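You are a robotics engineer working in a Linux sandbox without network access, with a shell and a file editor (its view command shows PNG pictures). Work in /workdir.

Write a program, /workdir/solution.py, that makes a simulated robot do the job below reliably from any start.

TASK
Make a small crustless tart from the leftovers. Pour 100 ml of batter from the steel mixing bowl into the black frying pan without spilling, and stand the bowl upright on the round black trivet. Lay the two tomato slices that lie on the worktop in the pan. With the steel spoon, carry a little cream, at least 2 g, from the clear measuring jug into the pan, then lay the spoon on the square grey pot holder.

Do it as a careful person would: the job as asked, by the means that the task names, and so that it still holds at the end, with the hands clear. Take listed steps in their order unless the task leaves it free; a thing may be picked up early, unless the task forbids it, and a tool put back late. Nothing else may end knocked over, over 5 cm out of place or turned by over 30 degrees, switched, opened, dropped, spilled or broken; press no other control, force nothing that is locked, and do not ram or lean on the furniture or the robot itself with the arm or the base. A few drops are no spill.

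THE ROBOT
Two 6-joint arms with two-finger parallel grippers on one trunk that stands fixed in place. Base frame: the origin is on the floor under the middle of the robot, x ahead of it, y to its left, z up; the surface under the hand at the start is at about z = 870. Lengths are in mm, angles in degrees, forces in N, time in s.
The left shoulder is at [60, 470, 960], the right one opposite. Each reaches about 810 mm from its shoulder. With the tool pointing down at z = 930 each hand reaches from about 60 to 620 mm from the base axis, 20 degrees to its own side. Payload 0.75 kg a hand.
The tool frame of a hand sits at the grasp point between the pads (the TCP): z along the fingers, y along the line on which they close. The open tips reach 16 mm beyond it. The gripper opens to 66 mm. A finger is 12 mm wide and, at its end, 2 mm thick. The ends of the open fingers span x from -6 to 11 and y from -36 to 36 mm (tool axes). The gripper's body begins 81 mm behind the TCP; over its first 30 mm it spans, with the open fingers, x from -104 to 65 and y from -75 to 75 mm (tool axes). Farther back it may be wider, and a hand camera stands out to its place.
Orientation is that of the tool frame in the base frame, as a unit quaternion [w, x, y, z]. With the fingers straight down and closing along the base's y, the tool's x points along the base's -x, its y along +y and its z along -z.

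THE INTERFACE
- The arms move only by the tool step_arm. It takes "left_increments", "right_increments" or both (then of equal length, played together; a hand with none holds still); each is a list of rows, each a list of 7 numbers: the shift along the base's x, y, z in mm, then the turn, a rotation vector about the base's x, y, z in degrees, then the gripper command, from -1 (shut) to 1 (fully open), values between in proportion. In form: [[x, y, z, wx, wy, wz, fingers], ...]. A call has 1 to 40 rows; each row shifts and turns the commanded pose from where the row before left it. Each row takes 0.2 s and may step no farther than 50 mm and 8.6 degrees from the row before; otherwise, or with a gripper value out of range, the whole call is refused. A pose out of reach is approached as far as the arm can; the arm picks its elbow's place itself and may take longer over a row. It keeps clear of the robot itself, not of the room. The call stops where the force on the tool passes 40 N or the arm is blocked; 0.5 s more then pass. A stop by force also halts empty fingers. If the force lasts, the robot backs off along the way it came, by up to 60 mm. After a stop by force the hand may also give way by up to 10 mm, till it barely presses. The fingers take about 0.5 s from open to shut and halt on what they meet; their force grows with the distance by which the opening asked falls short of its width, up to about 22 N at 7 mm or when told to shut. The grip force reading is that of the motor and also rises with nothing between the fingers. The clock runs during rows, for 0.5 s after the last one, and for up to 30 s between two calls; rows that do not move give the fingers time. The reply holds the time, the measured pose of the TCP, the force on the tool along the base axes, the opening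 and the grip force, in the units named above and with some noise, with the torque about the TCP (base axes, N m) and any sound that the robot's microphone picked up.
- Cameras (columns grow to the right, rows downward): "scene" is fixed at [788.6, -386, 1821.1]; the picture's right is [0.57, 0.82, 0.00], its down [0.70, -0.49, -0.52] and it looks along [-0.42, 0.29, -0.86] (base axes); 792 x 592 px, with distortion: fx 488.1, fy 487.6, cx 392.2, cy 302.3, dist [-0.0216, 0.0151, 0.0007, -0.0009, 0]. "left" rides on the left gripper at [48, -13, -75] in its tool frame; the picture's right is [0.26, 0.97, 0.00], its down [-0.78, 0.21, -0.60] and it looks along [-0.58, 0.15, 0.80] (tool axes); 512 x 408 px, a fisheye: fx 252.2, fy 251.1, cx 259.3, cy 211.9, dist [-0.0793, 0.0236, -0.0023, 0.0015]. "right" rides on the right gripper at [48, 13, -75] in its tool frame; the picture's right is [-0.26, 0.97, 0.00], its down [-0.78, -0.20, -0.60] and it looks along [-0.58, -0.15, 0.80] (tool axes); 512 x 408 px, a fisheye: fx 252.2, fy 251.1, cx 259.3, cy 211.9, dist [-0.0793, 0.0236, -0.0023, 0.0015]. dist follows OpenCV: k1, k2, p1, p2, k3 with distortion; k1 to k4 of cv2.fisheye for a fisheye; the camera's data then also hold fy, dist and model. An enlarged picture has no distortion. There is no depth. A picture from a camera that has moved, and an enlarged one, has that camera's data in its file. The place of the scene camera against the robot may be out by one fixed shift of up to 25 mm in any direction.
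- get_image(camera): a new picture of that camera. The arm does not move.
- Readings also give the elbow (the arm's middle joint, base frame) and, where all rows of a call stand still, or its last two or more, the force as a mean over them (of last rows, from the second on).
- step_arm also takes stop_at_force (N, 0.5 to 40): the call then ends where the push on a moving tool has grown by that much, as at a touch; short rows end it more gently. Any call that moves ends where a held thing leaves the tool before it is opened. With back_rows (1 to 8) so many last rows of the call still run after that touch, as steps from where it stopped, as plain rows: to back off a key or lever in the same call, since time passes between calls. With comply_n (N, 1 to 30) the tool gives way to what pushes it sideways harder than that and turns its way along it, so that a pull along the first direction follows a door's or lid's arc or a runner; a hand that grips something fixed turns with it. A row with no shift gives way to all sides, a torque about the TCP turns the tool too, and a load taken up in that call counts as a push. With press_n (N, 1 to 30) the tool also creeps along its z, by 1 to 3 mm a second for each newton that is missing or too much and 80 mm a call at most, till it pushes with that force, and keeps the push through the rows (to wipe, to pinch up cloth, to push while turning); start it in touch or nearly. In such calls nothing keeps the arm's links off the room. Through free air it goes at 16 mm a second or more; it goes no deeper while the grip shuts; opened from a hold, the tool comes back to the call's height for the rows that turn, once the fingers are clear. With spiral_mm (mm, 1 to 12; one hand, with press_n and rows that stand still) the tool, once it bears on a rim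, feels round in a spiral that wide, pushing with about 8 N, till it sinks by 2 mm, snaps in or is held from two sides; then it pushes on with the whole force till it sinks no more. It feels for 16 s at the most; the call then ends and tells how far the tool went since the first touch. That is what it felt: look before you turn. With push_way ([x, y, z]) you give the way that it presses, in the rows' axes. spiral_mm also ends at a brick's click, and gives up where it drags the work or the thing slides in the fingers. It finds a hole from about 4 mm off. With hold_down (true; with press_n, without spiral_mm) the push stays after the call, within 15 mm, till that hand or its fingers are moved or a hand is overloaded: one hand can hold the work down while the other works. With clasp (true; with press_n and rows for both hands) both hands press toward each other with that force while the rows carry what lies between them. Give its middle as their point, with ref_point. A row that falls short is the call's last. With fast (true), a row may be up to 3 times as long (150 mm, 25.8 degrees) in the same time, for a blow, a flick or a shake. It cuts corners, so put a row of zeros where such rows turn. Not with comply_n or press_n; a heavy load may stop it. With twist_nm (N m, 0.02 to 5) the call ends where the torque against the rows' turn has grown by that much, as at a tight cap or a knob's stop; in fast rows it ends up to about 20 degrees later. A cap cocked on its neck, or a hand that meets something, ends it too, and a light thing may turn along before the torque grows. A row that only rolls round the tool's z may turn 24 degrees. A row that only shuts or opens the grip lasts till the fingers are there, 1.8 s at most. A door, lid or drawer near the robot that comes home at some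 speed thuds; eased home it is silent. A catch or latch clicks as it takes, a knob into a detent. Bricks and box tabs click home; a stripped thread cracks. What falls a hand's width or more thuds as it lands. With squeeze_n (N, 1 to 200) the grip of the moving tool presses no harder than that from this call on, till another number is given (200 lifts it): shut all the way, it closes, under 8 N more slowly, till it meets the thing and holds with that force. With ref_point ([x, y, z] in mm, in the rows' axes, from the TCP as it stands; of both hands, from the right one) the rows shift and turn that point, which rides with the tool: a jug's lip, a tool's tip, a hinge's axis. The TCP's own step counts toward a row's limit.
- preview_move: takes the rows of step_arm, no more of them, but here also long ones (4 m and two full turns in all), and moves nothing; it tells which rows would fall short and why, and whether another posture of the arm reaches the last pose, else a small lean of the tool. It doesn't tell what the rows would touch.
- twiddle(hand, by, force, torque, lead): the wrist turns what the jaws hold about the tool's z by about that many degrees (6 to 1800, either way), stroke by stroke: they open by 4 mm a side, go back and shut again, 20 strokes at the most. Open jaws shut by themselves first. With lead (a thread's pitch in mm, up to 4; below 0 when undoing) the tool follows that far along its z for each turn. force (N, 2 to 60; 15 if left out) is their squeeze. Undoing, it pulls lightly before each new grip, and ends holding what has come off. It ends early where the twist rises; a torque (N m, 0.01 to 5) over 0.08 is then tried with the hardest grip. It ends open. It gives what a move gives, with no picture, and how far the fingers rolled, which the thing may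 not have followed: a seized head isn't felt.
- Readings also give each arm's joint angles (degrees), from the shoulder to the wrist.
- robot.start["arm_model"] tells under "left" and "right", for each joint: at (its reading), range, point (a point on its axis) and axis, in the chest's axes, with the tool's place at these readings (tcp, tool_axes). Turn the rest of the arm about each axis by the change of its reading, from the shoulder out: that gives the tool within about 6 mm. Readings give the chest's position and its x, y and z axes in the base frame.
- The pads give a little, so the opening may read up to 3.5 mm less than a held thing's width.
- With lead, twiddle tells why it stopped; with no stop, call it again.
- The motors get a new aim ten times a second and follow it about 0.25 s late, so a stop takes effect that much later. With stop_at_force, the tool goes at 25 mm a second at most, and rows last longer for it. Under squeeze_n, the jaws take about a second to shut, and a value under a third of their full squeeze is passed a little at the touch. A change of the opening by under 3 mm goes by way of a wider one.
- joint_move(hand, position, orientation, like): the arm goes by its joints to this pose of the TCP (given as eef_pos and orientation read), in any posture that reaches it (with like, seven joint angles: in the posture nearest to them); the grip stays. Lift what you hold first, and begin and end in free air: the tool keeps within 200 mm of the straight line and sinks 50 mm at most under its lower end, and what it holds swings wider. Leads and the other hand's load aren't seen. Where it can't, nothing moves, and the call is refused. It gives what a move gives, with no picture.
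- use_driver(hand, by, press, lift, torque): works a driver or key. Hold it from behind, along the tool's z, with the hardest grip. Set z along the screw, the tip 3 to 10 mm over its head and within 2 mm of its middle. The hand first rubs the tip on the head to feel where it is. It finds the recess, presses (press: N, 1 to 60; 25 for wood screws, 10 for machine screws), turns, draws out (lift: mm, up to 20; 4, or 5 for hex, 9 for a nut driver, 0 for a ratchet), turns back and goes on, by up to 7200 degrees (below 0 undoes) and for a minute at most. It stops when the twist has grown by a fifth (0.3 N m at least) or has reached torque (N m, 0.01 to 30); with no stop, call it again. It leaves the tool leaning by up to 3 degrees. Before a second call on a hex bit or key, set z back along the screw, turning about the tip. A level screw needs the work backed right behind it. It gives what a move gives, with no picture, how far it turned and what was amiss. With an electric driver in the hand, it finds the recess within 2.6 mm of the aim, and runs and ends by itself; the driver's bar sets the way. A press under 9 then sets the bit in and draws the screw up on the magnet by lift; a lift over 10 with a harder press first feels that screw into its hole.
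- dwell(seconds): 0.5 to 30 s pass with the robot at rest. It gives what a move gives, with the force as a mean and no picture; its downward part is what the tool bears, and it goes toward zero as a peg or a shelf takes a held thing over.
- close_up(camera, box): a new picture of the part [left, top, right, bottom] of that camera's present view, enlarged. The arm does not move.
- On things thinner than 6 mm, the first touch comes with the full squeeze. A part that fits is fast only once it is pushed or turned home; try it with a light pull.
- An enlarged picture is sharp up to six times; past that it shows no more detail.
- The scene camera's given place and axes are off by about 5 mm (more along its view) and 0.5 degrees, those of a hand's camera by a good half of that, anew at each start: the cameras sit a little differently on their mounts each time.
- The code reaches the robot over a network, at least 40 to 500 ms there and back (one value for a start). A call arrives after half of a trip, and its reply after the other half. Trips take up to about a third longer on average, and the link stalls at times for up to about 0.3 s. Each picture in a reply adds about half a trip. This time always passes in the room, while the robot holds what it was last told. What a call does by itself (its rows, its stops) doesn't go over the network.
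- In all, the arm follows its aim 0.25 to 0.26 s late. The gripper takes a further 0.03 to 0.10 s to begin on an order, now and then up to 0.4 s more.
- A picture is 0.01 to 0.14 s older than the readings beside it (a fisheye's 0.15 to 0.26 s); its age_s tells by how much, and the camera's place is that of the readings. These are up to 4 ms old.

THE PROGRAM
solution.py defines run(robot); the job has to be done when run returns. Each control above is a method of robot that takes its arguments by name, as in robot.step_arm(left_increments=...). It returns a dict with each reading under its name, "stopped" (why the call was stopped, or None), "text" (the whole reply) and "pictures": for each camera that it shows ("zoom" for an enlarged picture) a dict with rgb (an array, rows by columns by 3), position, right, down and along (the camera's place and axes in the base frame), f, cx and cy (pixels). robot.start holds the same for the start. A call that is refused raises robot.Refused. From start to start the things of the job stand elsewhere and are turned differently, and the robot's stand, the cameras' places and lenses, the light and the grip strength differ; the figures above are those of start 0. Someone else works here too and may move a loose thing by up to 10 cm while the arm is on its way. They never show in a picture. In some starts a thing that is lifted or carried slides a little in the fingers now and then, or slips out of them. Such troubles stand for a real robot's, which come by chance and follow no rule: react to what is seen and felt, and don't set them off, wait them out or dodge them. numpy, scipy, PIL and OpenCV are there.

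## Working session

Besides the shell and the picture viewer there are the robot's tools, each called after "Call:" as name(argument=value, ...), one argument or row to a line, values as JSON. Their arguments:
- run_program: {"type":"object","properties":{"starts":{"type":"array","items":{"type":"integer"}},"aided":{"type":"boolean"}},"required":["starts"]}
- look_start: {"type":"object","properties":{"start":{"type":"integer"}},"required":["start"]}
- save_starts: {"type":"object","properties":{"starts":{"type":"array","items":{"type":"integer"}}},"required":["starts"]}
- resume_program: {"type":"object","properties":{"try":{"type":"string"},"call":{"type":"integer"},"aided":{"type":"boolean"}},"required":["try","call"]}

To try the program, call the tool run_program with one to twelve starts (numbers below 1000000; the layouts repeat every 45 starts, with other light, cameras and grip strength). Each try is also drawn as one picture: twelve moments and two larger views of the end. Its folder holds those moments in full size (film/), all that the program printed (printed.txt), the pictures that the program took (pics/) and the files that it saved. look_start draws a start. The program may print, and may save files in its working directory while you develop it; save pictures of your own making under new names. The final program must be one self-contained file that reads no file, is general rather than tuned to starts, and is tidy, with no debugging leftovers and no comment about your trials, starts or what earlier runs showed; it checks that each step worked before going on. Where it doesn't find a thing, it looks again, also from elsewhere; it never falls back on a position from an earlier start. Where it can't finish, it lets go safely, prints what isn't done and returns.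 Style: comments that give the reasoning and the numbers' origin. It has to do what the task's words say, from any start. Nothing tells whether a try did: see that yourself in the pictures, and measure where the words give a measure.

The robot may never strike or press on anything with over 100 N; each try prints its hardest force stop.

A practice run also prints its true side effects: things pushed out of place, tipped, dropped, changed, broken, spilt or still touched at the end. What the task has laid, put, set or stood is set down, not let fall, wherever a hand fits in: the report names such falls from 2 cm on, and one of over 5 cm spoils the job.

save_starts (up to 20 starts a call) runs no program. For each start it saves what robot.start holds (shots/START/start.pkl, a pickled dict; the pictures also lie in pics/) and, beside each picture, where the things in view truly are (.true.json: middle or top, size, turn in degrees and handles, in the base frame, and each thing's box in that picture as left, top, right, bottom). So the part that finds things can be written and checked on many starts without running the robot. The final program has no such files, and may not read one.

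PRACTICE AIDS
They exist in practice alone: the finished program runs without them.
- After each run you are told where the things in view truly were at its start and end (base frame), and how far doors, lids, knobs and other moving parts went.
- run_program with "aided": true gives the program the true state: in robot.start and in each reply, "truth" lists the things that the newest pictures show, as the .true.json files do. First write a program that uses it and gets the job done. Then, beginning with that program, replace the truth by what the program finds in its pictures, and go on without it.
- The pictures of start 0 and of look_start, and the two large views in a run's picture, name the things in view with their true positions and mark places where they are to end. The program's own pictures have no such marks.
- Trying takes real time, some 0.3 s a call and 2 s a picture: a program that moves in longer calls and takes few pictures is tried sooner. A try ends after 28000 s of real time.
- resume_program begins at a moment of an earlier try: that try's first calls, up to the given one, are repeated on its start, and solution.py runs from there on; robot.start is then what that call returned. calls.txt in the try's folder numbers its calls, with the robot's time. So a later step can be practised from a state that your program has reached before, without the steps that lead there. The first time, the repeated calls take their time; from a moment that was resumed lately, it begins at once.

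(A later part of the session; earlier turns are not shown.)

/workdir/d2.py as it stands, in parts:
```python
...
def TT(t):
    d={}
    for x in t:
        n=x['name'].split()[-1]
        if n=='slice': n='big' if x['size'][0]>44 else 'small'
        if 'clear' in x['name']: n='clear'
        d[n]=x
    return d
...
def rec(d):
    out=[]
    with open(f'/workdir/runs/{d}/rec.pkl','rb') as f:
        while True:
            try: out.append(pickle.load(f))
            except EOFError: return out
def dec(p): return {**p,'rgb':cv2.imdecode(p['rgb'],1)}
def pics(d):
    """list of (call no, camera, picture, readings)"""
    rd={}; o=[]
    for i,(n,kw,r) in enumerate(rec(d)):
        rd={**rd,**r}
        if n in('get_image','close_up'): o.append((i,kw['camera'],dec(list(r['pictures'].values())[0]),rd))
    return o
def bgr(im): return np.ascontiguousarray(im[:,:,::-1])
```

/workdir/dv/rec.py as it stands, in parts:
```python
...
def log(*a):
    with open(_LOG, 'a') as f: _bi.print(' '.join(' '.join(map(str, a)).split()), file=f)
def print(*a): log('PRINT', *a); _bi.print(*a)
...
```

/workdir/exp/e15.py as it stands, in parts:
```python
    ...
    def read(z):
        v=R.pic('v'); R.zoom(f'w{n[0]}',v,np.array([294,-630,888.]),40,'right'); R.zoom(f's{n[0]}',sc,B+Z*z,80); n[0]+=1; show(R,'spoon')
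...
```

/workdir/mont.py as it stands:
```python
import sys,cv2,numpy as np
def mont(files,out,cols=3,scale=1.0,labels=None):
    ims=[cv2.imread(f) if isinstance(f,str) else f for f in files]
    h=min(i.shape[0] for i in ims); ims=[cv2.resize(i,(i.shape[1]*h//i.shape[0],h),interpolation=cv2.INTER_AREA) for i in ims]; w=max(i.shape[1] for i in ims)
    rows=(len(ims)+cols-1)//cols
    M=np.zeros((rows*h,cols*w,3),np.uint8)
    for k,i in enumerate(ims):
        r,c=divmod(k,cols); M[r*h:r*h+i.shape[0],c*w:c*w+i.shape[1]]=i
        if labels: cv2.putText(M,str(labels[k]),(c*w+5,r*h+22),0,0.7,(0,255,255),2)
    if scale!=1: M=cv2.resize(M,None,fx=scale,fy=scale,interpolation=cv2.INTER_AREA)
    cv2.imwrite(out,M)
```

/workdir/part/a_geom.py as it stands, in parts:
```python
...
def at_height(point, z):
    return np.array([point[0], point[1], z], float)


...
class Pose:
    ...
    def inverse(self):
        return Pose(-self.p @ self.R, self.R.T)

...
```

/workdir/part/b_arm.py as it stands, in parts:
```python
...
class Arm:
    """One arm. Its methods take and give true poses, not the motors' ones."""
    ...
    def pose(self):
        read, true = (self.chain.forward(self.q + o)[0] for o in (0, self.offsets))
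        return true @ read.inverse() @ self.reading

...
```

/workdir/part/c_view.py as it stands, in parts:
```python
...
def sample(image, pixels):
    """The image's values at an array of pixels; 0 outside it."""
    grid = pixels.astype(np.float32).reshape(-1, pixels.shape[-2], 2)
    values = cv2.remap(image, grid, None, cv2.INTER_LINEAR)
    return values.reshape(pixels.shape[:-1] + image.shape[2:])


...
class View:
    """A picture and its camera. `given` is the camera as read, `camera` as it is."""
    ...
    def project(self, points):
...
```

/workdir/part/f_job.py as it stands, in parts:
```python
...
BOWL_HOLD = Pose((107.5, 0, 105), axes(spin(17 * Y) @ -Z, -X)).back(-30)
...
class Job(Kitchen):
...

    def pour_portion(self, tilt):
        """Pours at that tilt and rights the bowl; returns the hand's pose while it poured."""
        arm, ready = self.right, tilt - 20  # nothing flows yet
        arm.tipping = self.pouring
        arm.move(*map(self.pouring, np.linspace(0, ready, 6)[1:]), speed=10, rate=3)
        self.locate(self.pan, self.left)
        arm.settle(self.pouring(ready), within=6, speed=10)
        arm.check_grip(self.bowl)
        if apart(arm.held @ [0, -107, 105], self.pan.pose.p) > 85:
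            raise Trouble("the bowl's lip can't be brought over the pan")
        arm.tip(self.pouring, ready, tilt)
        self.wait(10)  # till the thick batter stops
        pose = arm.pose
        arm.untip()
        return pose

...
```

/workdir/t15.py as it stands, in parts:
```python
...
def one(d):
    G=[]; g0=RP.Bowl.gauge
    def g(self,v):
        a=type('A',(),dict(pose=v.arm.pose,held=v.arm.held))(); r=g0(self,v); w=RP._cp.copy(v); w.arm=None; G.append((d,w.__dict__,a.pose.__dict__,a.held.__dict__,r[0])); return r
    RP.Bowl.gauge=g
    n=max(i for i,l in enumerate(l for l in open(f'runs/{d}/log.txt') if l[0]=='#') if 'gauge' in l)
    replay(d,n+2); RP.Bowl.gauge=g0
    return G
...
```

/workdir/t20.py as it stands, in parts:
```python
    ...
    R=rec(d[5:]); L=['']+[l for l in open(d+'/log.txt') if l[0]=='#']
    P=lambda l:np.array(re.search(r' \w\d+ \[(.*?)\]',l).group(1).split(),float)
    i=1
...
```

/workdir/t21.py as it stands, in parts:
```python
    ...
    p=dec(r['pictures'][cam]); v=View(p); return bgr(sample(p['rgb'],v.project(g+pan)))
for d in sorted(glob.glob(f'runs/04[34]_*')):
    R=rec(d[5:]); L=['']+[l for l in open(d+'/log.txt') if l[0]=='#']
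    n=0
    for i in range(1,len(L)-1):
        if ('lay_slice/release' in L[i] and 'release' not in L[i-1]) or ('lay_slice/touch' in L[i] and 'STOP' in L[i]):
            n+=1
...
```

View /workdir/v/a.png

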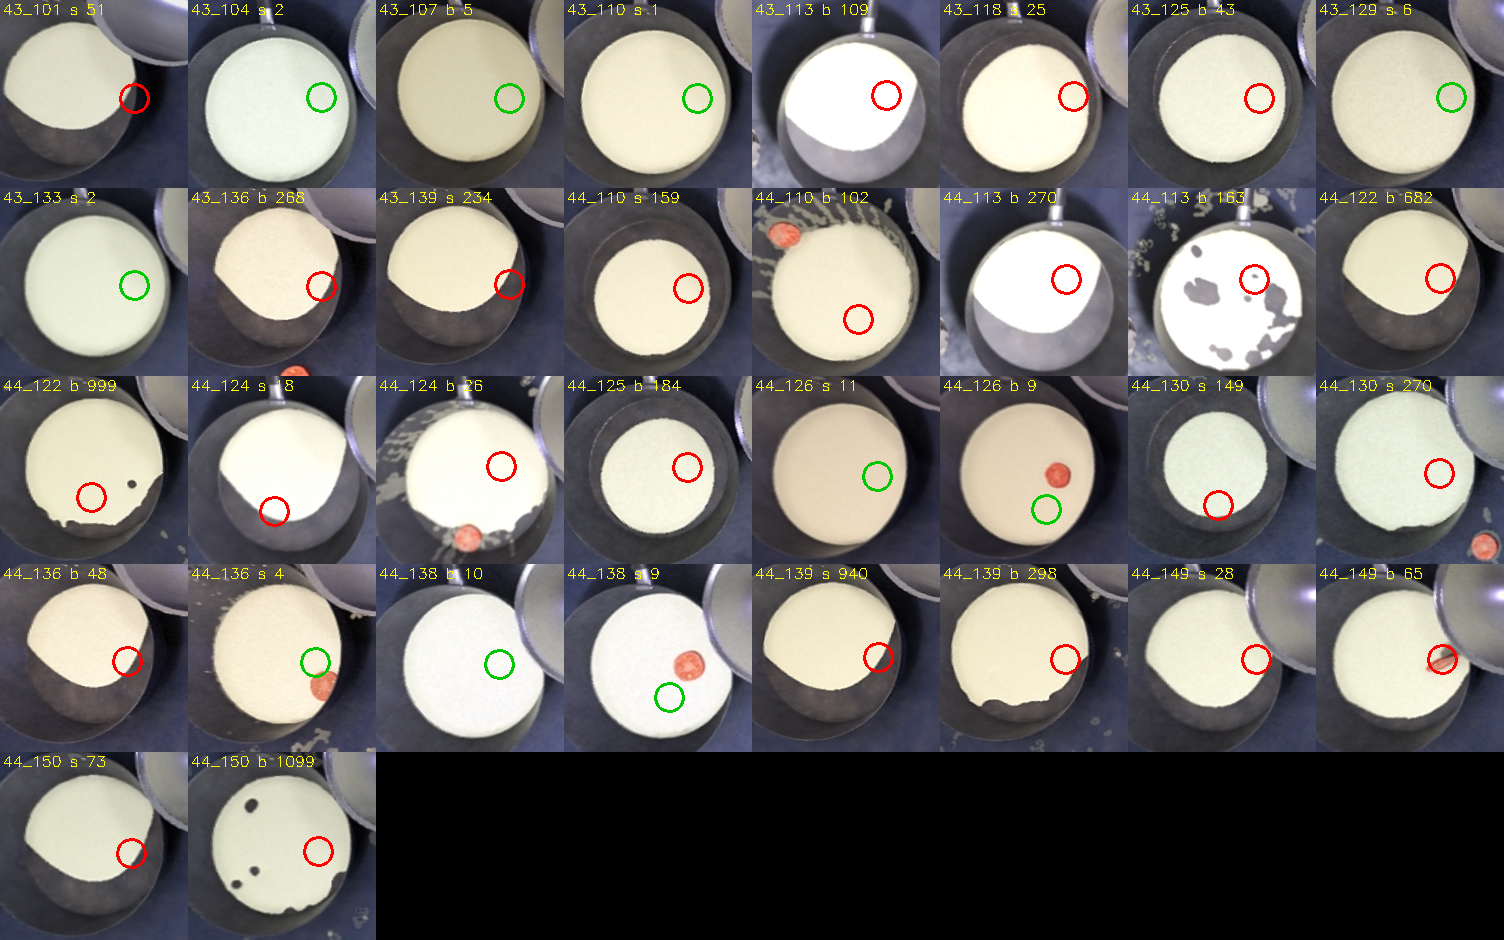

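```bash
cd /workdir && cat > t22.py <<'E'
from d2 import *
import re
g=np.moveaxis(np.mgrid[150:-150:-2,150:-150:-2,0:1],0,-1)[:,:,0].astype(float)
def plan(r,pan,cam):
    p=dec(r['pictures'][cam]); v=View(p); return bgr(sample(p['rgb'],v.project(g+pan)))
rows=[]; FULL='043_start104 043_start107 043_start110 043_start129 043_start133 044_start126 044_start138'.split()
for d in sorted(glob.glob(f'runs/04[34]_*'),key=lambda d:d[5:] not in FULL):
    R=rec(d[5:]); L=['']+[l for l in open(d+'/log.txt') if l[0]=='#']; pan=at_height(np.array(TT(R[0][2]['truth'])['pan']['centre'])-[88,0,0],877)
    txt=open(d+'/log.txt').read(); off=np.array(re.findall(r'\[(.*?)\]',re.search('CALIB.*',txt).group(0))[1].split(),float); o=[]; rd=dict(R[0][2]); ims=[]
    for i in range(1,len(L)):
        if 'lay_slice' in L[i] and 'take_slice/a' in L[i]: break
        if R[i][0]=='dwell' and R[i][1]['seconds']==10 and len(o)<3:
            rd.update(R[i][2]); a=Arm(None,rd,'right'); a.offsets=off; B=a.pose@(BOWL_HOLD+[2.5,0,-2.5]).inverse(); lip=B@[0,-108,105]-pan
            o.append(str(lip.round().astype(int)))
        for cam in R[i][2].get('pictures') or {}:
            if o and (cam=='left' or (cam=='scene' and 'pour_b' not in L[i] and 'stand_bowl/locate' not in L[i])):
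                im=plan(R[i][2],pan,cam); cv2.putText(im,f'{d[6:8]}_{d[-3:]} {i}',(2,14),0,.45,(0,255,255),1); ims.append(im)
    print('FULL' if d[5:] in FULL else '    ',d[6:8],d[-3:],*o,[round(float(x)) for x in re.findall(r'GAUGE (\d\S+)',txt)])
    if d[5:] in '043_start107 043_start129 044_start126 044_start138 043_start125 044_start130 043_start133'.split(): rows.append(np.hstack((ims[-7:]+[g.astype(np.uint8)*0]*7)[:7]))
cv2.imwrite('v/a.png',np.vstack(rows))
E
python t22.py;  awk '/^#328 /,/^#339 /' runs/044_start126/log.txt | cut -c1-170
```

```text
FULL 43 129 [ 5 -5 86] [ 5 -4 81] [150, 70, 44]
FULL 44 126 [ 4 -7 87] [ 4 -5 80] [152, 74, 52]
FULL 43 110 [ 3 -4 85] [19 -8 89] [153, 112, 39]
FULL 43 133 [  9   2 112] [ 28   4 112] [155, 105, 42]
FULL 44 138 [ -2 -13  78] [  1 -12  76] [156, 71, 54]
FULL 43 104 [  3  -2 109] [  8  -5 100] [154, 106, 37]
FULL 43 107 [ -2  -3 115] [ -3  -6 102] [ -5  -7 100] [152, 74, 57, 50]
     43 101 [  9  -5 116] [ 12  -5 108] [152, 74, 53]
     43 113 [ 12  -5 115] [ 14  -8 106] [154, 81, 53]
     44 150 [ 15  -2 116] [ 22  -4 116] [ 22  -3 113] [155, 86, 59, 54]
     43 122 []
     44 110 [ 5 -5 82] [15 -8 84] [ 21 -11  89] [153, 101, 62, 63, 61, 62, 62, 62, 61, 63, 52]
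     44 130 [  5   7 100] [ 5  4 86] [ 5  2 86] [157, 90, 70, 58]
     44 136 [ 10  -2 119] [ 16  -4 114] [ 15  -5 114] [154, 89, 64, 58, 57, 58, 58, 58, 57, 58, 53]
     43 118 [ 2 -3 99] [ 18  -3 101] [154, 97, 43]
     44 124 [  4 -10 106] [  9  -9 104] [156, 99, 58]
     44 122 [  9   1 121] [ 14  -3 119] [ 13  -8 115] [157, 86, 60, 62, 60, 62, 62, 61, 61, 61, 54]
     44 113 [ 12  -5 114] [ 13  -8 101] [ 14  -8 107] [157, 82, 61, 55]
     44 149 [  4  -2 107] [  7  -3 104] [  5  -3 107] [153, 94, 58, 58, 58, 56, 48]
     43 136 [ 10  -1 119] [ 16  -1 117] [154, 96, 56]
     43 125 [ 12  -3 116] [ 27  -4 115] [153, 94, 44]
     44 125 [  9  -4 110] [ 28  -3 117] [24 -3 94] [152, 100, 56, 50]
     44 139 [  6  -6 111] [  7  -5 113] [153, 79, 53]
     43 139 [  2  -5 114] [ 10  -7 115] [154, 74, 53]
#328 t carry_cream/scoop/scoop/check_cream/_zoom ['scene', [349, 223, 438, 312]] [('6.59 times; it has an f, cx and cy of its own', '')]
#329 t465.9 carry_cream/scoop/scoop r9 [ 528.7 -152.6 1077.5] lag 1,3,9 F -24,-8,-3 w1.6
#330 t469.5 carry_cream/scoop/scoop/wait [3]
#331 t carry_cream/scoop/check_cream/_zoom ['scene', [348, 262, 434, 348]] [('6.82 times; it has an f, cx and cy of its own', '')]
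#332 t carry_cream/scoop/look/look ['scene']
HELD spoon err[-3.6 -9.6 -3.9] yaw 88/86.0 tilt 49/46 HELD jug err[ 6.6 -9. -4. ] yaw -160/-177.0 tilt 47/47
#333 t471.1 carry_cream/scoop/look/look/wait [0.5]
#334 t carry_cream/scoop/look/look ['left']
#335 t473.6 carry_cream r8 [ 534.2 -239.7 1084.8] lag -4,-2,16 F 14,2,1 w1.6
PRINT Trouble: the controller broke the call off; the robot may have moved.
#336 t479.8 <genexpr>/recover/grip l1 [557.2 285.5 999.9] lag 1,5,-3 F -12,7,-6 w6.2 [('heard', 'thud')]
#337 t482.2 <genexpr>/recover/put_back/untip l9 [ 561.1 285.1 1000.2] lag -3,5,-4 F 11,-6,8 w6.2 [('heard', 'thud, thud')]
#338 t483.6 <genexpr>/recover/put_back/carry/settle l4 [ 559.2 287.7 1001.3] lag 1,6,13 F -6,1,-12 w6.2
#339 t484.6 <genexpr>/recover/put_back/carry/settle l2 [ 564.8 292.8 1006. ] lag -3,8,23 F 23,-12,-5 w6.2
```

View /workdir/v/a.png

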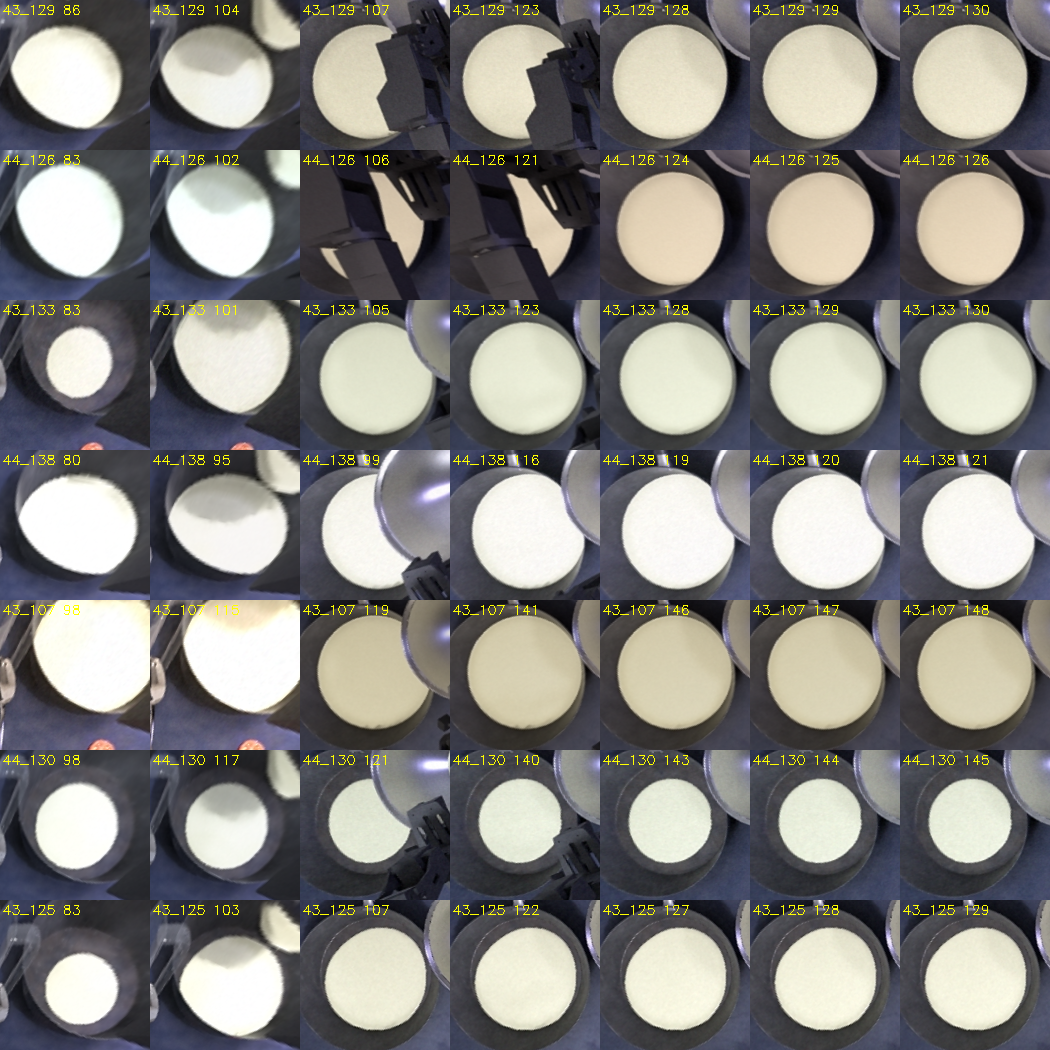

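```bash
cd /workdir && python - <<'E'
from d2 import *
ims=[]
for d in '043_start101 043_start139 044_start124 044_start136 043_start107 044_start130'.split():
    R=rec(d); L=['']+[l for l in open(f'runs/{d}/log.txt') if l[0]=='#']; row=[]
    I=[i for i in range(1,len(L)) if 'left' in (R[i][2].get('pictures') or {}) and ('pour_portion' in L[i] or 'stand_bowl' in L[i])]
    J=[i for i in range(1,len(L)) if 'right' in (R[i][2].get('pictures') or {}) and 'lay_slice/locate' in L[i]]
    for i in (I[0],I[1],I[-1],J[0]):
        p=dec(list(R[i][2]['pictures'].values())[0]); pan=at_height(np.array(TT(R[0][2]['truth'])['pan']['centre'])-[88,0,0],877); c=View(p).project(pan[None])[0]
        s=(340,204) if i==J[0] else (200,120)
        im=cv2.resize(cv2.getRectSubPix(bgr(p['rgb']),s,tuple(map(float,c))),(320,192),interpolation=cv2.INTER_CUBIC); cv2.putText(im,f'{d[1:3]}_{d[-3:]} {i}',(2,14),0,.45,(0,255,255),1); row.append(im)
    ims.append(np.hstack(row))
cv2.imwrite('v/a.png',np.vstack(ims))
print([x for x in rec('043_start101')[0][2]['truth'] if 'pan' in x['name'] or 'mixing' in x['name']])
E
ls runs/009_start30 runs/042_start30 | head -40 | tr '\n' ' '; grep -E "GAUGE|POUR" runs/044_start110/log.txt | cut -c1-60 | tr '\n' ';'
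```

```text
[{'name': 'steel mixing bowl', 'centre': [366.0, -361.0, 922.0], 'size': [220.0, 217.0, 105.0], 'yaw': -85.0, 'tilt': 0, 'foot_top_z': [870.0, 975.0]}, {'name': 'frying pan', 'centre': [578.0, -30.0, 913.0], 'size': [456.0, 280.0, 86.0], 'yaw': 0.0, 'tilt': 0, 'foot_top_z': [870.0, 956.0], 'handles': [[737.0, -30.0, 934.0]]}]
runs/009_start30: calls.txt film film.png h1.json h1.png h2.json h2.png h3.json h3.png h4.json h4.png h5.json h5.png h6.json h6.png h7.json h7.png log.txt p1.json p1.png p2.json p2.png p3.json p3.png p4.json p4.png p5.json p5.png p6.json p6.png p7.json p7.png pics printed.txt r1.json r1.png r2.json r2.png r3.json GAUGE 153.1 slip[ 2.4 0.1 -2.7 0.3 -0.2 -0.5] err[-1.1 -1.2 ;POUR aim 57.3 got 57.6;GAUGE 100.8 slip[ 2.4 1.1 -3. 1.9 -2.3 -3.2] err[-1.5 -0.4 -;POUR aim 59.1 got 59.1;GAUGE 62.0 slip[ 2.3 3.3 -3.5 6. -0.7 -2.9] err[-1.1 -0.3 -0;POUR aim 55.9 got 56.2;GAUGE 62.7 slip[ 2.1 3.6 -3.5 6.3 -1. -3.6] err[-1.9 -1. -1.;POUR aim 56.7 got 56.9;GAUGE 61.4 slip[ 2.1 6.8 -4.2 11.5 1.1 -3.2] err[-1.7 -0.6 -;POUR aim 52.5 got 52.7;GAUGE 62.0 slip[ 1.5 7.1 -4.5 11.9 0.5 -3.2] err[-1. -0.9 -0;POUR aim 53.1 got 53.3;GAUGE 62.2 slip[ 1.9 7.2 -4.4 12. 0.5 -3.7] err[-1.6 -0.1 -0;POUR aim 54.0 got 54.0;GAUGE 61.6 slip[ 1.7 7.5 -4.9 12.2 0.5 -3.6] err[-1.4 -0.3 -;POUR aim 54.6 got 55.0;GAUGE 61.3 slip[ 1.3 10.1 -5.1 16. 1.4 -4.2] err[-1.2 -0.3 -;GAUGE 62.8 slip[ 2.2 0. -3.6 0.4 0.3 1.8] err[-0.9 -0.5 -0.8;POUR aim 59.5 got 59.9;GAUGE 52.0 slip[ 2.1 0.2 -3.6 0.6 0.6 1.1] err[-1.8 -0.7 -0.;
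```

View /workdir/v/a.png

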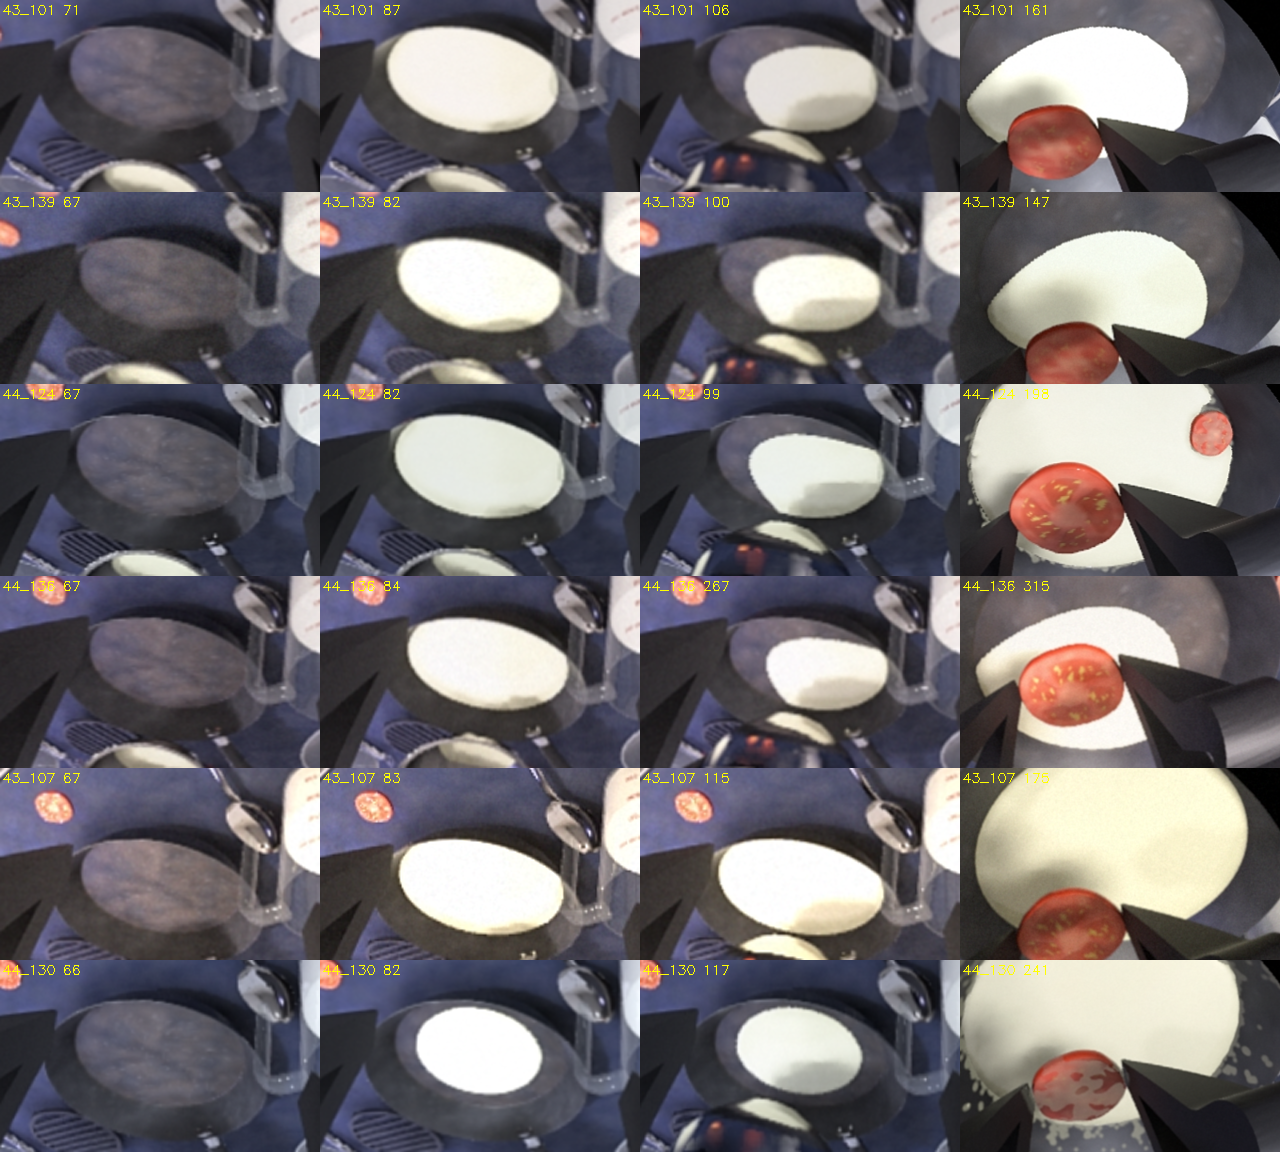

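```bash
cd /workdir; wc -l part/*.py dv/*.py; cat part/f_job.py
```

```text
  170 part/a_geom.py
  262 part/b_arm.py
  116 part/c_view.py
  325 part/d_things.py
  158 part/e_calib.py
  460 part/f_job.py
   69 dv/rec.py
   23 dv/survey.py
   24 dv/x1.py
 1607 total


# ---------------------------------------------------------------------------
# The job
# ---------------------------------------------------------------------------

BATTER = 100  # ml
# The ml that stay in the bowl at a tilt: a rough guide, which the gauge corrects.
STAYING, TILTS = [22, 37, 53, 74, 110, 152, 260], [67, 61.4, 59.5, 57.6, 55.2, 52, 45]

# A hold is the hand's pose in the thing's own axes. The bowl's wall leans by 17 degrees.
BOWL_HOLD = Pose((107.5, 0, 105), axes(spin(17 * Y) @ -Z, -X)).back(-30)
# The right hand holds the spoon flat, by the end of its handle, which slopes by 7.5 degrees.
SCOOP_HOLD = Pose((-114, 0, 4), axes(spin(-7.5 * Y) @ X, -Z))
# To point level both to the left hand and to the jug, the right wrist has to bend upward.
MEETING_WRIST, SCOOP_WRIST = (75, -55, -155), (-75, -60, -20)
# The spoon changes hands here: in reach of both, and above the jug.
MEETING = Pose((280, 110, HIGH + 10), spin(35 * Z) @ spin(15 * Y)) @ Pose(-Spoon.ARCH)

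# The cream is within the spoon's reach from 41 degrees of tilt, and runs over at 55.
JUG_TILT = 47
# Stations of the spoon's tip: mm ahead of the middle of the jug's foot, mm above the worktop,
# and the spoon's pitch. At that tilt the lip is 164 ahead and 93 high, the cream 84 high.
WAITING, BELOW_MOUTH, MOUTH = (230, 190, 12), (205, 90, 12), (195, 120, 12)
WAY_IN, DIPPED = [(90, 112, 15), (35, 85, 19)], (30, 52, 25)
WAY_OUT = [(45, 110, 12), (80, 120, 12), MOUTH]
EMPTYING = [(205, 85, 20), (208, 45, 35), (210, 40, 48)]


class Job(Kitchen):
    batter = None  # ml in the bowl at first
    spoonfuls = 0
    laid = ()  # the slices seen in the pan

    def first_fit(self, options, poses_of, opening, but=None):
        """The first option whose (arm, pose) pairs are in reach and clear; else the clearest."""
        hand = np.vstack([np.linspace(b[:, None], b[None], 5).reshape(-1, 3) for b in hand_blocks(opening)])
        best, widest = None, -np.inf
        for option in options:
            pairs = poses_of(option)
            gap = min(self.clearance(pose @ hand, but) for _, pose in pairs)
            if gap > widest + 3 and all(arm.reaches(pose) for arm, pose in pairs):
                best, widest = option, gap
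                if gap > 10:
                    break
        if best is None:
            raise Trouble("it is out of reach")
        return best

    def approach(self, thing, choose, opening):
        """Brings a hand to just short of the chosen hold, following the thing if it is moved."""
        for _ in range(4):
            arm, hold = choose()
            arm.grip(opening)
            arm.travel((thing.pose @ hold).back(80))
            self.locate(thing, arm)
            if norm(arm.pose.step_to((thing.pose @ hold).back(80))) < 15:
                return arm, hold
            arm.park()
        raise Trouble(f"the {thing.name} does not stay put")

    # -- batter

    def take_bowl(self):
        def choose():
            # The side toward the shoulder, so that the wrist can roll the bowl over to pour.
            holds = [Pose(R=spin(Z * (self.right.bearing(self.bowl.pose.p) + turn))) @ BOWL_HOLD
                     for turn in (180, 160, 200, 140, 220)]
            return self.right, self.first_fit(
                holds, lambda hold: [(self.right, self.bowl.pose @ hold)], 60, self.bowl)

        arm = self.right
        if not arm.load:
            self.locate(self.bowl)
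            _, hold = self.approach(self.bowl, choose, 60)
            arm.settle((self.bowl.pose @ hold).back(55), within=3)
            arm.settle(self.bowl.pose @ hold, speed=10)
            arm.take(self.bowl, BOWL_HOLD)
            self.bowl.pose = self.bowl.pose @ hold @ BOWL_HOLD.inverse()
            arm.shift(40 * Z, speed=5)
            arm.settle(arm.drawn_in(arm.pose + (TABLE + 90 - arm.held.p[2]) * Z), within=8, speed=8)
        arm.check_grip(self.bowl)  # where it slips, it pries the fingers open

    def pouring(self, tilt):
        """The right hand's pose with the bowl so far tilted, and its lip over the pan."""
        toward = self.right.bearing(self.pan.pose.p) + 100
        height = TABLE + 80 + 115 * max(0, 1 - (tilt / 70) ** 1.5)  # the belly clears the pan's rim
        ahead = np.interp(tilt, [0, 36], [80, -10])  # upright, its foot drips into the pan
        lip = at_height(self.pan.pose.p + ahead * way(toward), height)
        upright = Pose(lip - 107 * way(toward) - 105 * Z, spin(Z * (toward + 90)))
        return self.right.drawn_in(upright.turned(tilt * way(toward + 90), lip) @ self.right.hold, 32)

    def gauge(self):
        """The ml in the held bowl; notes also how the bowl sits in the fingers."""
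        arm = self.right
        for aside in (0, 25, 50):  # elsewhere the lamps are mirrored differently
            arm.settle(self.pouring(0) + -aside * way(arm.bearing(self.pan.pose.p)), within=10, speed=12, rate=3)
            self.wait(3)  # the batter runs back and comes to rest
            arm.check_grip(self.bowl)
            volume, pose = self.bowl.gauge(self.look(arm, whole=True))
            if volume is not None:
                arm.hold = pose.inverse() @ arm.pose
                if arm.hold.p[2] > BOWL_HOLD.p[2] + 10:
                    raise Trouble("the bowl has slid toward the fingertips")
                return volume
        raise Trouble("the batter in the bowl can't be gauged")

    def pour_portion(self, tilt):
        """Pours at that tilt and rights the bowl; returns the hand's pose while it poured."""
        arm, ready = self.right, tilt - 20  # nothing flows yet
        arm.tipping = self.pouring
        arm.move(*map(self.pouring, np.linspace(0, ready, 6)[1:]), speed=10, rate=3)
        self.locate(self.pan, self.left)
        arm.settle(self.pouring(ready), within=6, speed=10)
        arm.check_grip(self.bowl)
        if apart(arm.held @ [0, -107, 105], self.pan.pose.p) > 85:
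            raise Trouble("the bowl's lip can't be brought over the pan")
        arm.tip(self.pouring, ready, tilt)
        self.wait(10)  # till the thick batter stops
        pose = arm.pose
        arm.untip()
        return pose

    def pour_batter(self):
        self.take_bowl()
        # The bowl hides the pan from the other cameras, so the left hand watches it.
        self.locate(self.pan)
        self.left.swing(self.left.polar(-self.left.bearing(self.pan.pose.p), 330, 1150, 25))
        volume, error = self.gauge(), 0
        self.batter = self.batter or volume
        for portion in range(8):
            missing = BATTER - (self.batter - volume)
            if missing < 3:
                print(f"Poured {self.batter - volume:.0f} ml of batter.")
                return
            # A degree is 10 ml, and none can be taken back: hold back on a large portion.
            aim = volume - min(missing, 15 + 0.6 * missing)
            hand = self.pour_portion(np.interp(aim, STAYING, TILTS) + error)
            volume = self.gauge()
            if portion:  # in the first one the bowl seats itself in the fingers
                error = (hand @ self.right.hold.inverse()).tilt - np.interp(volume, STAYING, TILTS)
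        raise Trouble(f"only {self.batter - volume:.0f} ml came out")

    def bowl_at(self, place):
        """The right hand's pose with the bowl upright there."""
        return Pose(place, spin(Z * (self.right.bearing(place) + 180))) @ self.right.hold

    def bowl_on_trivet(self, views):
        near = apart(GRID, (self.trivet.pose or Pose()).p) < 45
        return self.bowl.find([*views, self.look()], near, Trivet.TOP)

    def stand_bowl(self):
        arm, trivet = self.right, self.trivet
        if not arm.load and self.bowl_on_trivet(self.look_round(arm)):
            return
        self.take_bowl()
        arm.move(self.pouring(0), speed=12, rate=3)
        self.locate(trivet, arm, self.left)
        self.left.park()
        for _ in range(3):
            place = at_height(trivet.pose.p, trivet.TOP)
            arm.settle(arm.drawn_in(self.bowl_at(place + 70 * Z)), within=5, speed=12, rate=3)
            # The bowl now hides most of the trivet, unless that has been moved.
            if not self.spot(trivet, [self.look(), self.look(arm)]) or apart(trivet.pose.p, place) < 12:
                break
        goal = arm.drawn_in(self.bowl_at(place), 15)
        if apart(goal.p, self.bowl_at(place).p) > 35:  # the trivet is so much wider than the foot
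            raise Trouble("the trivet is out of reach")
        arm.touch_down(goal)
        if arm.held.p[2] < (TABLE + trivet.TOP) / 2:
            raise Trouble("the bowl has sunk past the trivet's height")
        arm.release(50)
        arm.shift(-110 * arm.pose.z)
        if not self.bowl_on_trivet([self.look(arm)]):
            raise Trouble("the bowl is not seen upright on the trivet")
        arm.park()

    # -- tomato

    def count_slices(self, views):
        """How many slices are seen in the pan; notes where."""
        allowed, piece, self.laid = apart(GRID, self.pan.pose.p) < 120, Slice(), []
        while len(self.laid) < 2 and piece.find(views, allowed, Pan.FLOOR):
            self.laid.append(piece)
            allowed, piece = allowed & (apart(GRID, piece.pose.p) > 30), Slice()
        return len(self.laid)

    def slice_place(self, piece, arm, hold):
        """The hand's pose that lays a slice flat in the pan; None if none is in reach."""
        pan, best, roomiest = at_height(self.pan.pose.p, Pan.FLOOR), None, 5
        finger = FINGER + (piece.radius + 5) * Y  # as they open after it
        fingers = np.linspace(finger[:4, None], finger[None, 4:]).reshape(-1, 3)
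        fingers = np.vstack([fingers, fingers * [1, -1, 1], hold.inverse() @ piece.outline])
        # The spots lie to either side of the line to the shoulder, but not where the cream will drip.
        asides = (45, -45, -35, 35, -25, 25, -60, 60, -80, 80) if self.laid else (45, -45)
        for aside, radius, turned in block(asides, (54, 47, 61, 68), (0.4, 0.1, 0.8)):
            spot = pan - radius * way(arm.bearing(pan) + aside)
            heading = arm.bearing(spot) + turned * aside
            pose = Pose(spot, spin(Z * (heading - heading_of(hold.z)))) @ hold
            points = pose @ fingers
            height = points[:, 2] - Pan.FLOOR
            room = min([(Pan.wall(height) - apart(points, pan)).min()]
                       + [apart(points[height < 7], other.pose.p).min() - other.radius for other in self.laid])
            if room > roomiest and spot[1] < pan[1] + 15 and arm.reaches(pose + 13 * Z):
                best, roomiest = pose, room
                if room > 10:
                    break
        return best

    def take_slice(self, piece):
        def choose():
            # The fingertips, 16 mm beyond the TCP, go down on the worktop on both sides. As they
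            # lean, only their rear corners reach that low, so these go beside the slice's middle.
            # It is laid with the same lean, so the least one is taken that reaches the pan.
            holds = [(arm, Pose(2 * Z, leaning(0, lean)) @ Pose((-3, 0, -16)))
                     for lean in (12, 17, 22, 28) for arm in self.arms]
            options = ((arm, Pose(R=spin(Z * (arm.bearing(piece.pose.p) + turn))) @ hold)
                       for arm, hold in holds if self.slice_place(piece, arm, hold)
                       for turn in (0, -30, 30, -60, 60))
            return self.first_fit(options, lambda o: [(o[0], piece.pose @ o[1].back(d)) for d in (0, 80)], 66, piece)

        self.locate(piece)
        arm, hold = self.approach(piece, choose, 66)
        arm.touch_down(piece.pose @ hold)
        arm.take(piece, hold)
        return arm

    def lay_slice(self, number):
        self.locate(self.pan)
        if self.count_slices([self.look()]) > number:
            return
        piece = self.slices[number]
        arm = self.take_slice(piece)
        level = TABLE + self.pan.height + 42  # the slice hangs up to 22 mm under the TCP
        arm.settle(arm.drawn_in(Pose(at_height(arm.pose.p, level), arm.pose.R)), within=6, speed=10)
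        for _ in range(3):
            before, goal = self.pan.pose.p, self.slice_place(piece, arm, arm.hold)
            if goal is None:
                raise Trouble("the pan is out of reach")
            arm.settle(arm.drawn_in(Pose(at_height(goal.p, level), goal.R), 8), within=5, speed=15)
            self.locate(self.pan, arm)
            if apart(before, self.pan.pose.p) < 10:
                break
        arm.check_grip(piece)
        # Let fall into the batter, even by a few mm, it splashes: it is set right down.
        arm.touch_down(goal)
        arm.release(arm.width + 12)
        piece.pose = None
        arm.shift(-35 * arm.pose.z, speed=5)
        arm.shift(75 * Z, speed=15)
        views = [self.look(arm)]
        arm.park()
        if self.count_slices(views + [self.look()]) <= number:
            raise Trouble("the slice is not seen in the pan")

    # -- cream

    def take_spoon(self):
        def choose():
            # Leaning back keeps the hand's body off the jug.
            holds = [Pose(Spoon.ARCH, leaning(0, lean)) for lean in (40, 50, 25, 10)]
            return arm, self.first_fit(holds, lambda h: [(arm, self.spoon.pose @ h)], 36, self.spoon)

        arm = self.left
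        self.locate(self.spoon)
        _, hold = self.approach(self.spoon, choose, 36)
        arm.settle((self.spoon.pose @ hold).back(45), within=3, speed=10)
        arm.touch_down(self.spoon.pose @ hold)
        arm.take(self.spoon, hold)
        # The spoon's bowl may lie under the jug's handle: draw it out before lifting it.
        for _ in range(4):
            if self.clearance(arm.held @ self.spoon.outline + 60 * Z) < 25:
                arm.shift(-28 * self.spoon.pose.x - Z, speed=7)
        arm.rise(speed=12)

    def pass_spoon(self, giver, taker, hold, wrist):
        giver.settle(MEETING @ giver.hold, within=5)
        taker.grip(43)
        taker.swing(taker.drawn_in((MEETING @ hold).back(90)), wrist)
        taker.settle((giver.held @ hold).back(55), speed=10)
        self.check_spoon(giver)
        taker.settle(giver.held @ hold, speed=8)
        taker.take(self.spoon, hold)
        giver.release(43)
        giver.shift(-90 * giver.pose.z)

    def check_spoon(self, arm):
        views = [self.look(camera, whole=True) for camera in (None, *self.arms)]

    def scooping(self, foot, station):
        """The right hand's pose with the spoon at a station; the foot's x points to the pan."""
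        ahead, height, pitch = station
        tip = foot @ Pose((ahead, 0, height), spin(180 * Z) @ spin(pitch * Y))
        return tip @ Pose(-Spoon.TIP) @ self.right.hold

    @staticmethod
    def tipped(foot, angle):
        return foot.turned(angle * foot.y, foot @ [52, 0, 0])  # about the edge of its foot

    def plan_cream(self):
        """Where to stand the jug, and the left hand's hold: in that foot's axes and in the jug's."""
        jug, options = self.jug.pose, []
        for heading in range(232, 292, 5):
            for aside in (10, 0, -10):
                # From 266 mm off the pan's middle, the lip gets 30 mm over the pan.
                foot = Pose(self.pan.pose.p - 266 * way(heading + aside), spin(Z * heading))
                for side in (-1, 1):
                    # The handle must neither hit the worktop nor be where the fingers go.
                    handle = side * np.clip(side * wrap(jug.heading - heading), 56, 130)
                    turn = abs(wrap(heading + handle - jug.heading))
                    for lean in (30, 36, 42, 20, 5):
                        cost = apart(foot.p, jug.p) + turn / 2 + abs(lean - 30) + 15 * side
                        options.append((cost, foot, handle, lean))
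        hand = np.vstack(hand_blocks(0))
        for _, foot, handle, lean in sorted(options, key=lambda option: option[0]):
            # The pinch is on the wall opposite the lip, 18 mm down; the wall leans by 1 in 20.
            pinch = Pose((-58, 0, 127), spin(lean * X) @ axes(0.05 * X - Z, -X))
            hold = Pose(R=spin(-handle * Z)) @ pinch
            scoops = [self.scooping(foot, s) for s in (WAITING, BELOW_MOUTH, *WAY_OUT, DIPPED, *EMPTYING)]
            if (min(self.clearance(pose @ hand) for pose in scoops) > 25
                    and self.clearance(foot @ circle(53), self.jug) > 10
                    and self.left.reaches(self.tipped(foot, JUG_TILT + 4) @ pinch, self.tipped(foot, 25) @ pinch,
                                          foot @ pinch + 25 * Z, (jug @ hold).back(80))
                    and self.right.reaches(*scoops, wrist=SCOOP_WRIST)):
                return foot, pinch, hold
        raise Trouble("there is no room to tip the jug by the pan")

    def scoop(self, foot):
        arm = self.right
        arm.move(self.scooping(foot, BELOW_MOUTH))
        arm.settle(self.scooping(foot, MOUTH), within=4)
        self.check_cream()
        rising = arm.trim  # a full spoon drips, so there is no time to trim on the way out
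        try:
            arm.move(*[self.scooping(foot, station) for station in WAY_IN], speed=15, rate=3)
            arm.settle(self.scooping(foot, DIPPED), within=7, speed=12, rate=3)
        finally:
            arm.trim = rising
            arm.move(*[self.scooping(foot, station) for station in WAY_OUT], rate=6)
        full = self.check_cream()
        arm.trim = STILL
        arm.move(*[self.scooping(foot, station) for station in EMPTYING], speed=15)
        self.wait(3)
        return full

    def check_cream(self):
        self.robot.get_image(camera="right")
        return True

    def carry_cream(self):
        left, right = self.left, self.right
        if not right.load:
            if not left.load:
                self.take_spoon()
            self.pass_spoon(left, right, SCOOP_HOLD, MEETING_WRIST)
        self.locate(self.pan, left)
        right.move(self.scooping(self.plan_cream()[0], WAITING))
        left.park()
        self.locate(self.jug)
        plans = []

        def choose():
            plans.append(self.plan_cream())
            return left, plans[-1][2]

        self.approach(self.jug, choose, 50)
        foot, pinch, hold = plans[-1]
        left.settle((self.jug.pose @ hold).back(45), within=3, speed=10)
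        left.settle(self.jug.pose @ hold, speed=8)
        left.take(self.jug, hold)
        left.carry(foot @ pinch @ hold.inverse())
        left.check_grip(self.jug)
        left.tip(lambda angle: self.tipped(foot, angle) @ pinch, 0, JUG_TILT)
        self.check_spoon(right)
        for _ in range(4):
            slid = left.pose @ pinch.inverse() @ [52, 0, 0] - foot @ [52, 0, 0]
            self.spoonfuls += self.scoop(foot + slid * [1, 1, 0])
            if self.spoonfuls >= 2:  # of about 3 g each
                break
        right.move(self.scooping(foot, WAITING))
        left.put_back()
        if self.spoonfuls < 2:
            raise Trouble("the spoon came out of the jug empty")

    def lay_spoon(self):
        arm, holder = self.left, self.holder
        if self.right.load:
            self.pass_spoon(self.right, arm, Pose(Spoon.ARCH, leaning(0, 40)), (0, 80, 0))
        elif not arm.load:
            self.take_spoon()
        self.locate(holder)
        for _ in range(3):
            # The spoon is longer than the holder is wide: along a diagonal, both ends are borne.
            before = holder.pose.p
            headings = sorted(holder.pose.heading + np.arange(45, 360, 90), key=lambda h: abs(wrap(h - 30)))
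            poses = [Pose(at_height(before + 68 * way(h), holder.TOP), spin(Z * h)) @ Pose(-Spoon.BOTTOM) @ arm.hold
                     for h in headings]
            goal = self.first_fit(poses, lambda pose: [(arm, pose)], 30, holder)
            arm.travel(goal + 70 * Z, speed=25)
            self.locate(holder, arm)
            if apart(before, holder.pose.p) < 10:
                break
        arm.touch_down(goal + (holder.pose.p - before))
        self.spoon.pose = arm.held
        arm.release(30)
        arm.shift(110 * Z, speed=15)
        views = [self.look(arm)]
        arm.park()
        views.append(self.look())

    # -- the whole

    def recover(self):
        """After trouble: notes what has left the hands, and frees them of all but the spoon."""
        for arm in reversed(self.arms):
            if arm.load:
                arm.grip(0)
                if arm.width < arm.load.widths[0]:
                    arm.load.pose = Pose(at_height(arm.held.p, TABLE), spin(Z * arm.held.heading))
                    arm.load = None
            if arm.load and arm.load is not self.spoon:
                arm.put_back()
            elif not arm.load and not arm.parked:
                arm.release(max(arm.width, 40))
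                arm.shift(-70 * arm.pose.z)
                arm.park()

    def succeeds(self, step):
        try:
            step()
        except (Trouble, self.robot.Refused) as trouble:
            print(f"Trouble: {trouble}.")
            return False
        return True

    def attempt(self, step):
        for _ in range(4):
            if self.succeeds(step):
                return True
            if not any(self.succeeds(self.recover) for _ in range(3)):
                break
        return False

    def do(self):
        steps = [("looking over the worktop", self.survey),
                 ("pouring the batter", self.pour_batter),
                 ("standing the bowl on the trivet", self.stand_bowl),
                 ("laying the first slice in the pan", lambda: self.lay_slice(0)),
                 ("laying the second slice in the pan", lambda: self.lay_slice(1)),
                 ("carrying cream into the pan", self.carry_cream),
                 ("laying the spoon on the pot holder", self.lay_spoon)]
        while steps and self.attempt(steps[0][1]):
            steps.pop(0)
        if self.spoon in (self.left.load, self.right.load):
            self.attempt(self.lay_spoon)
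        print("Not done: " + "; ".join(name for name, _ in steps) if steps else "The tart is made.")


def run(robot):
    Job(robot).do()
```

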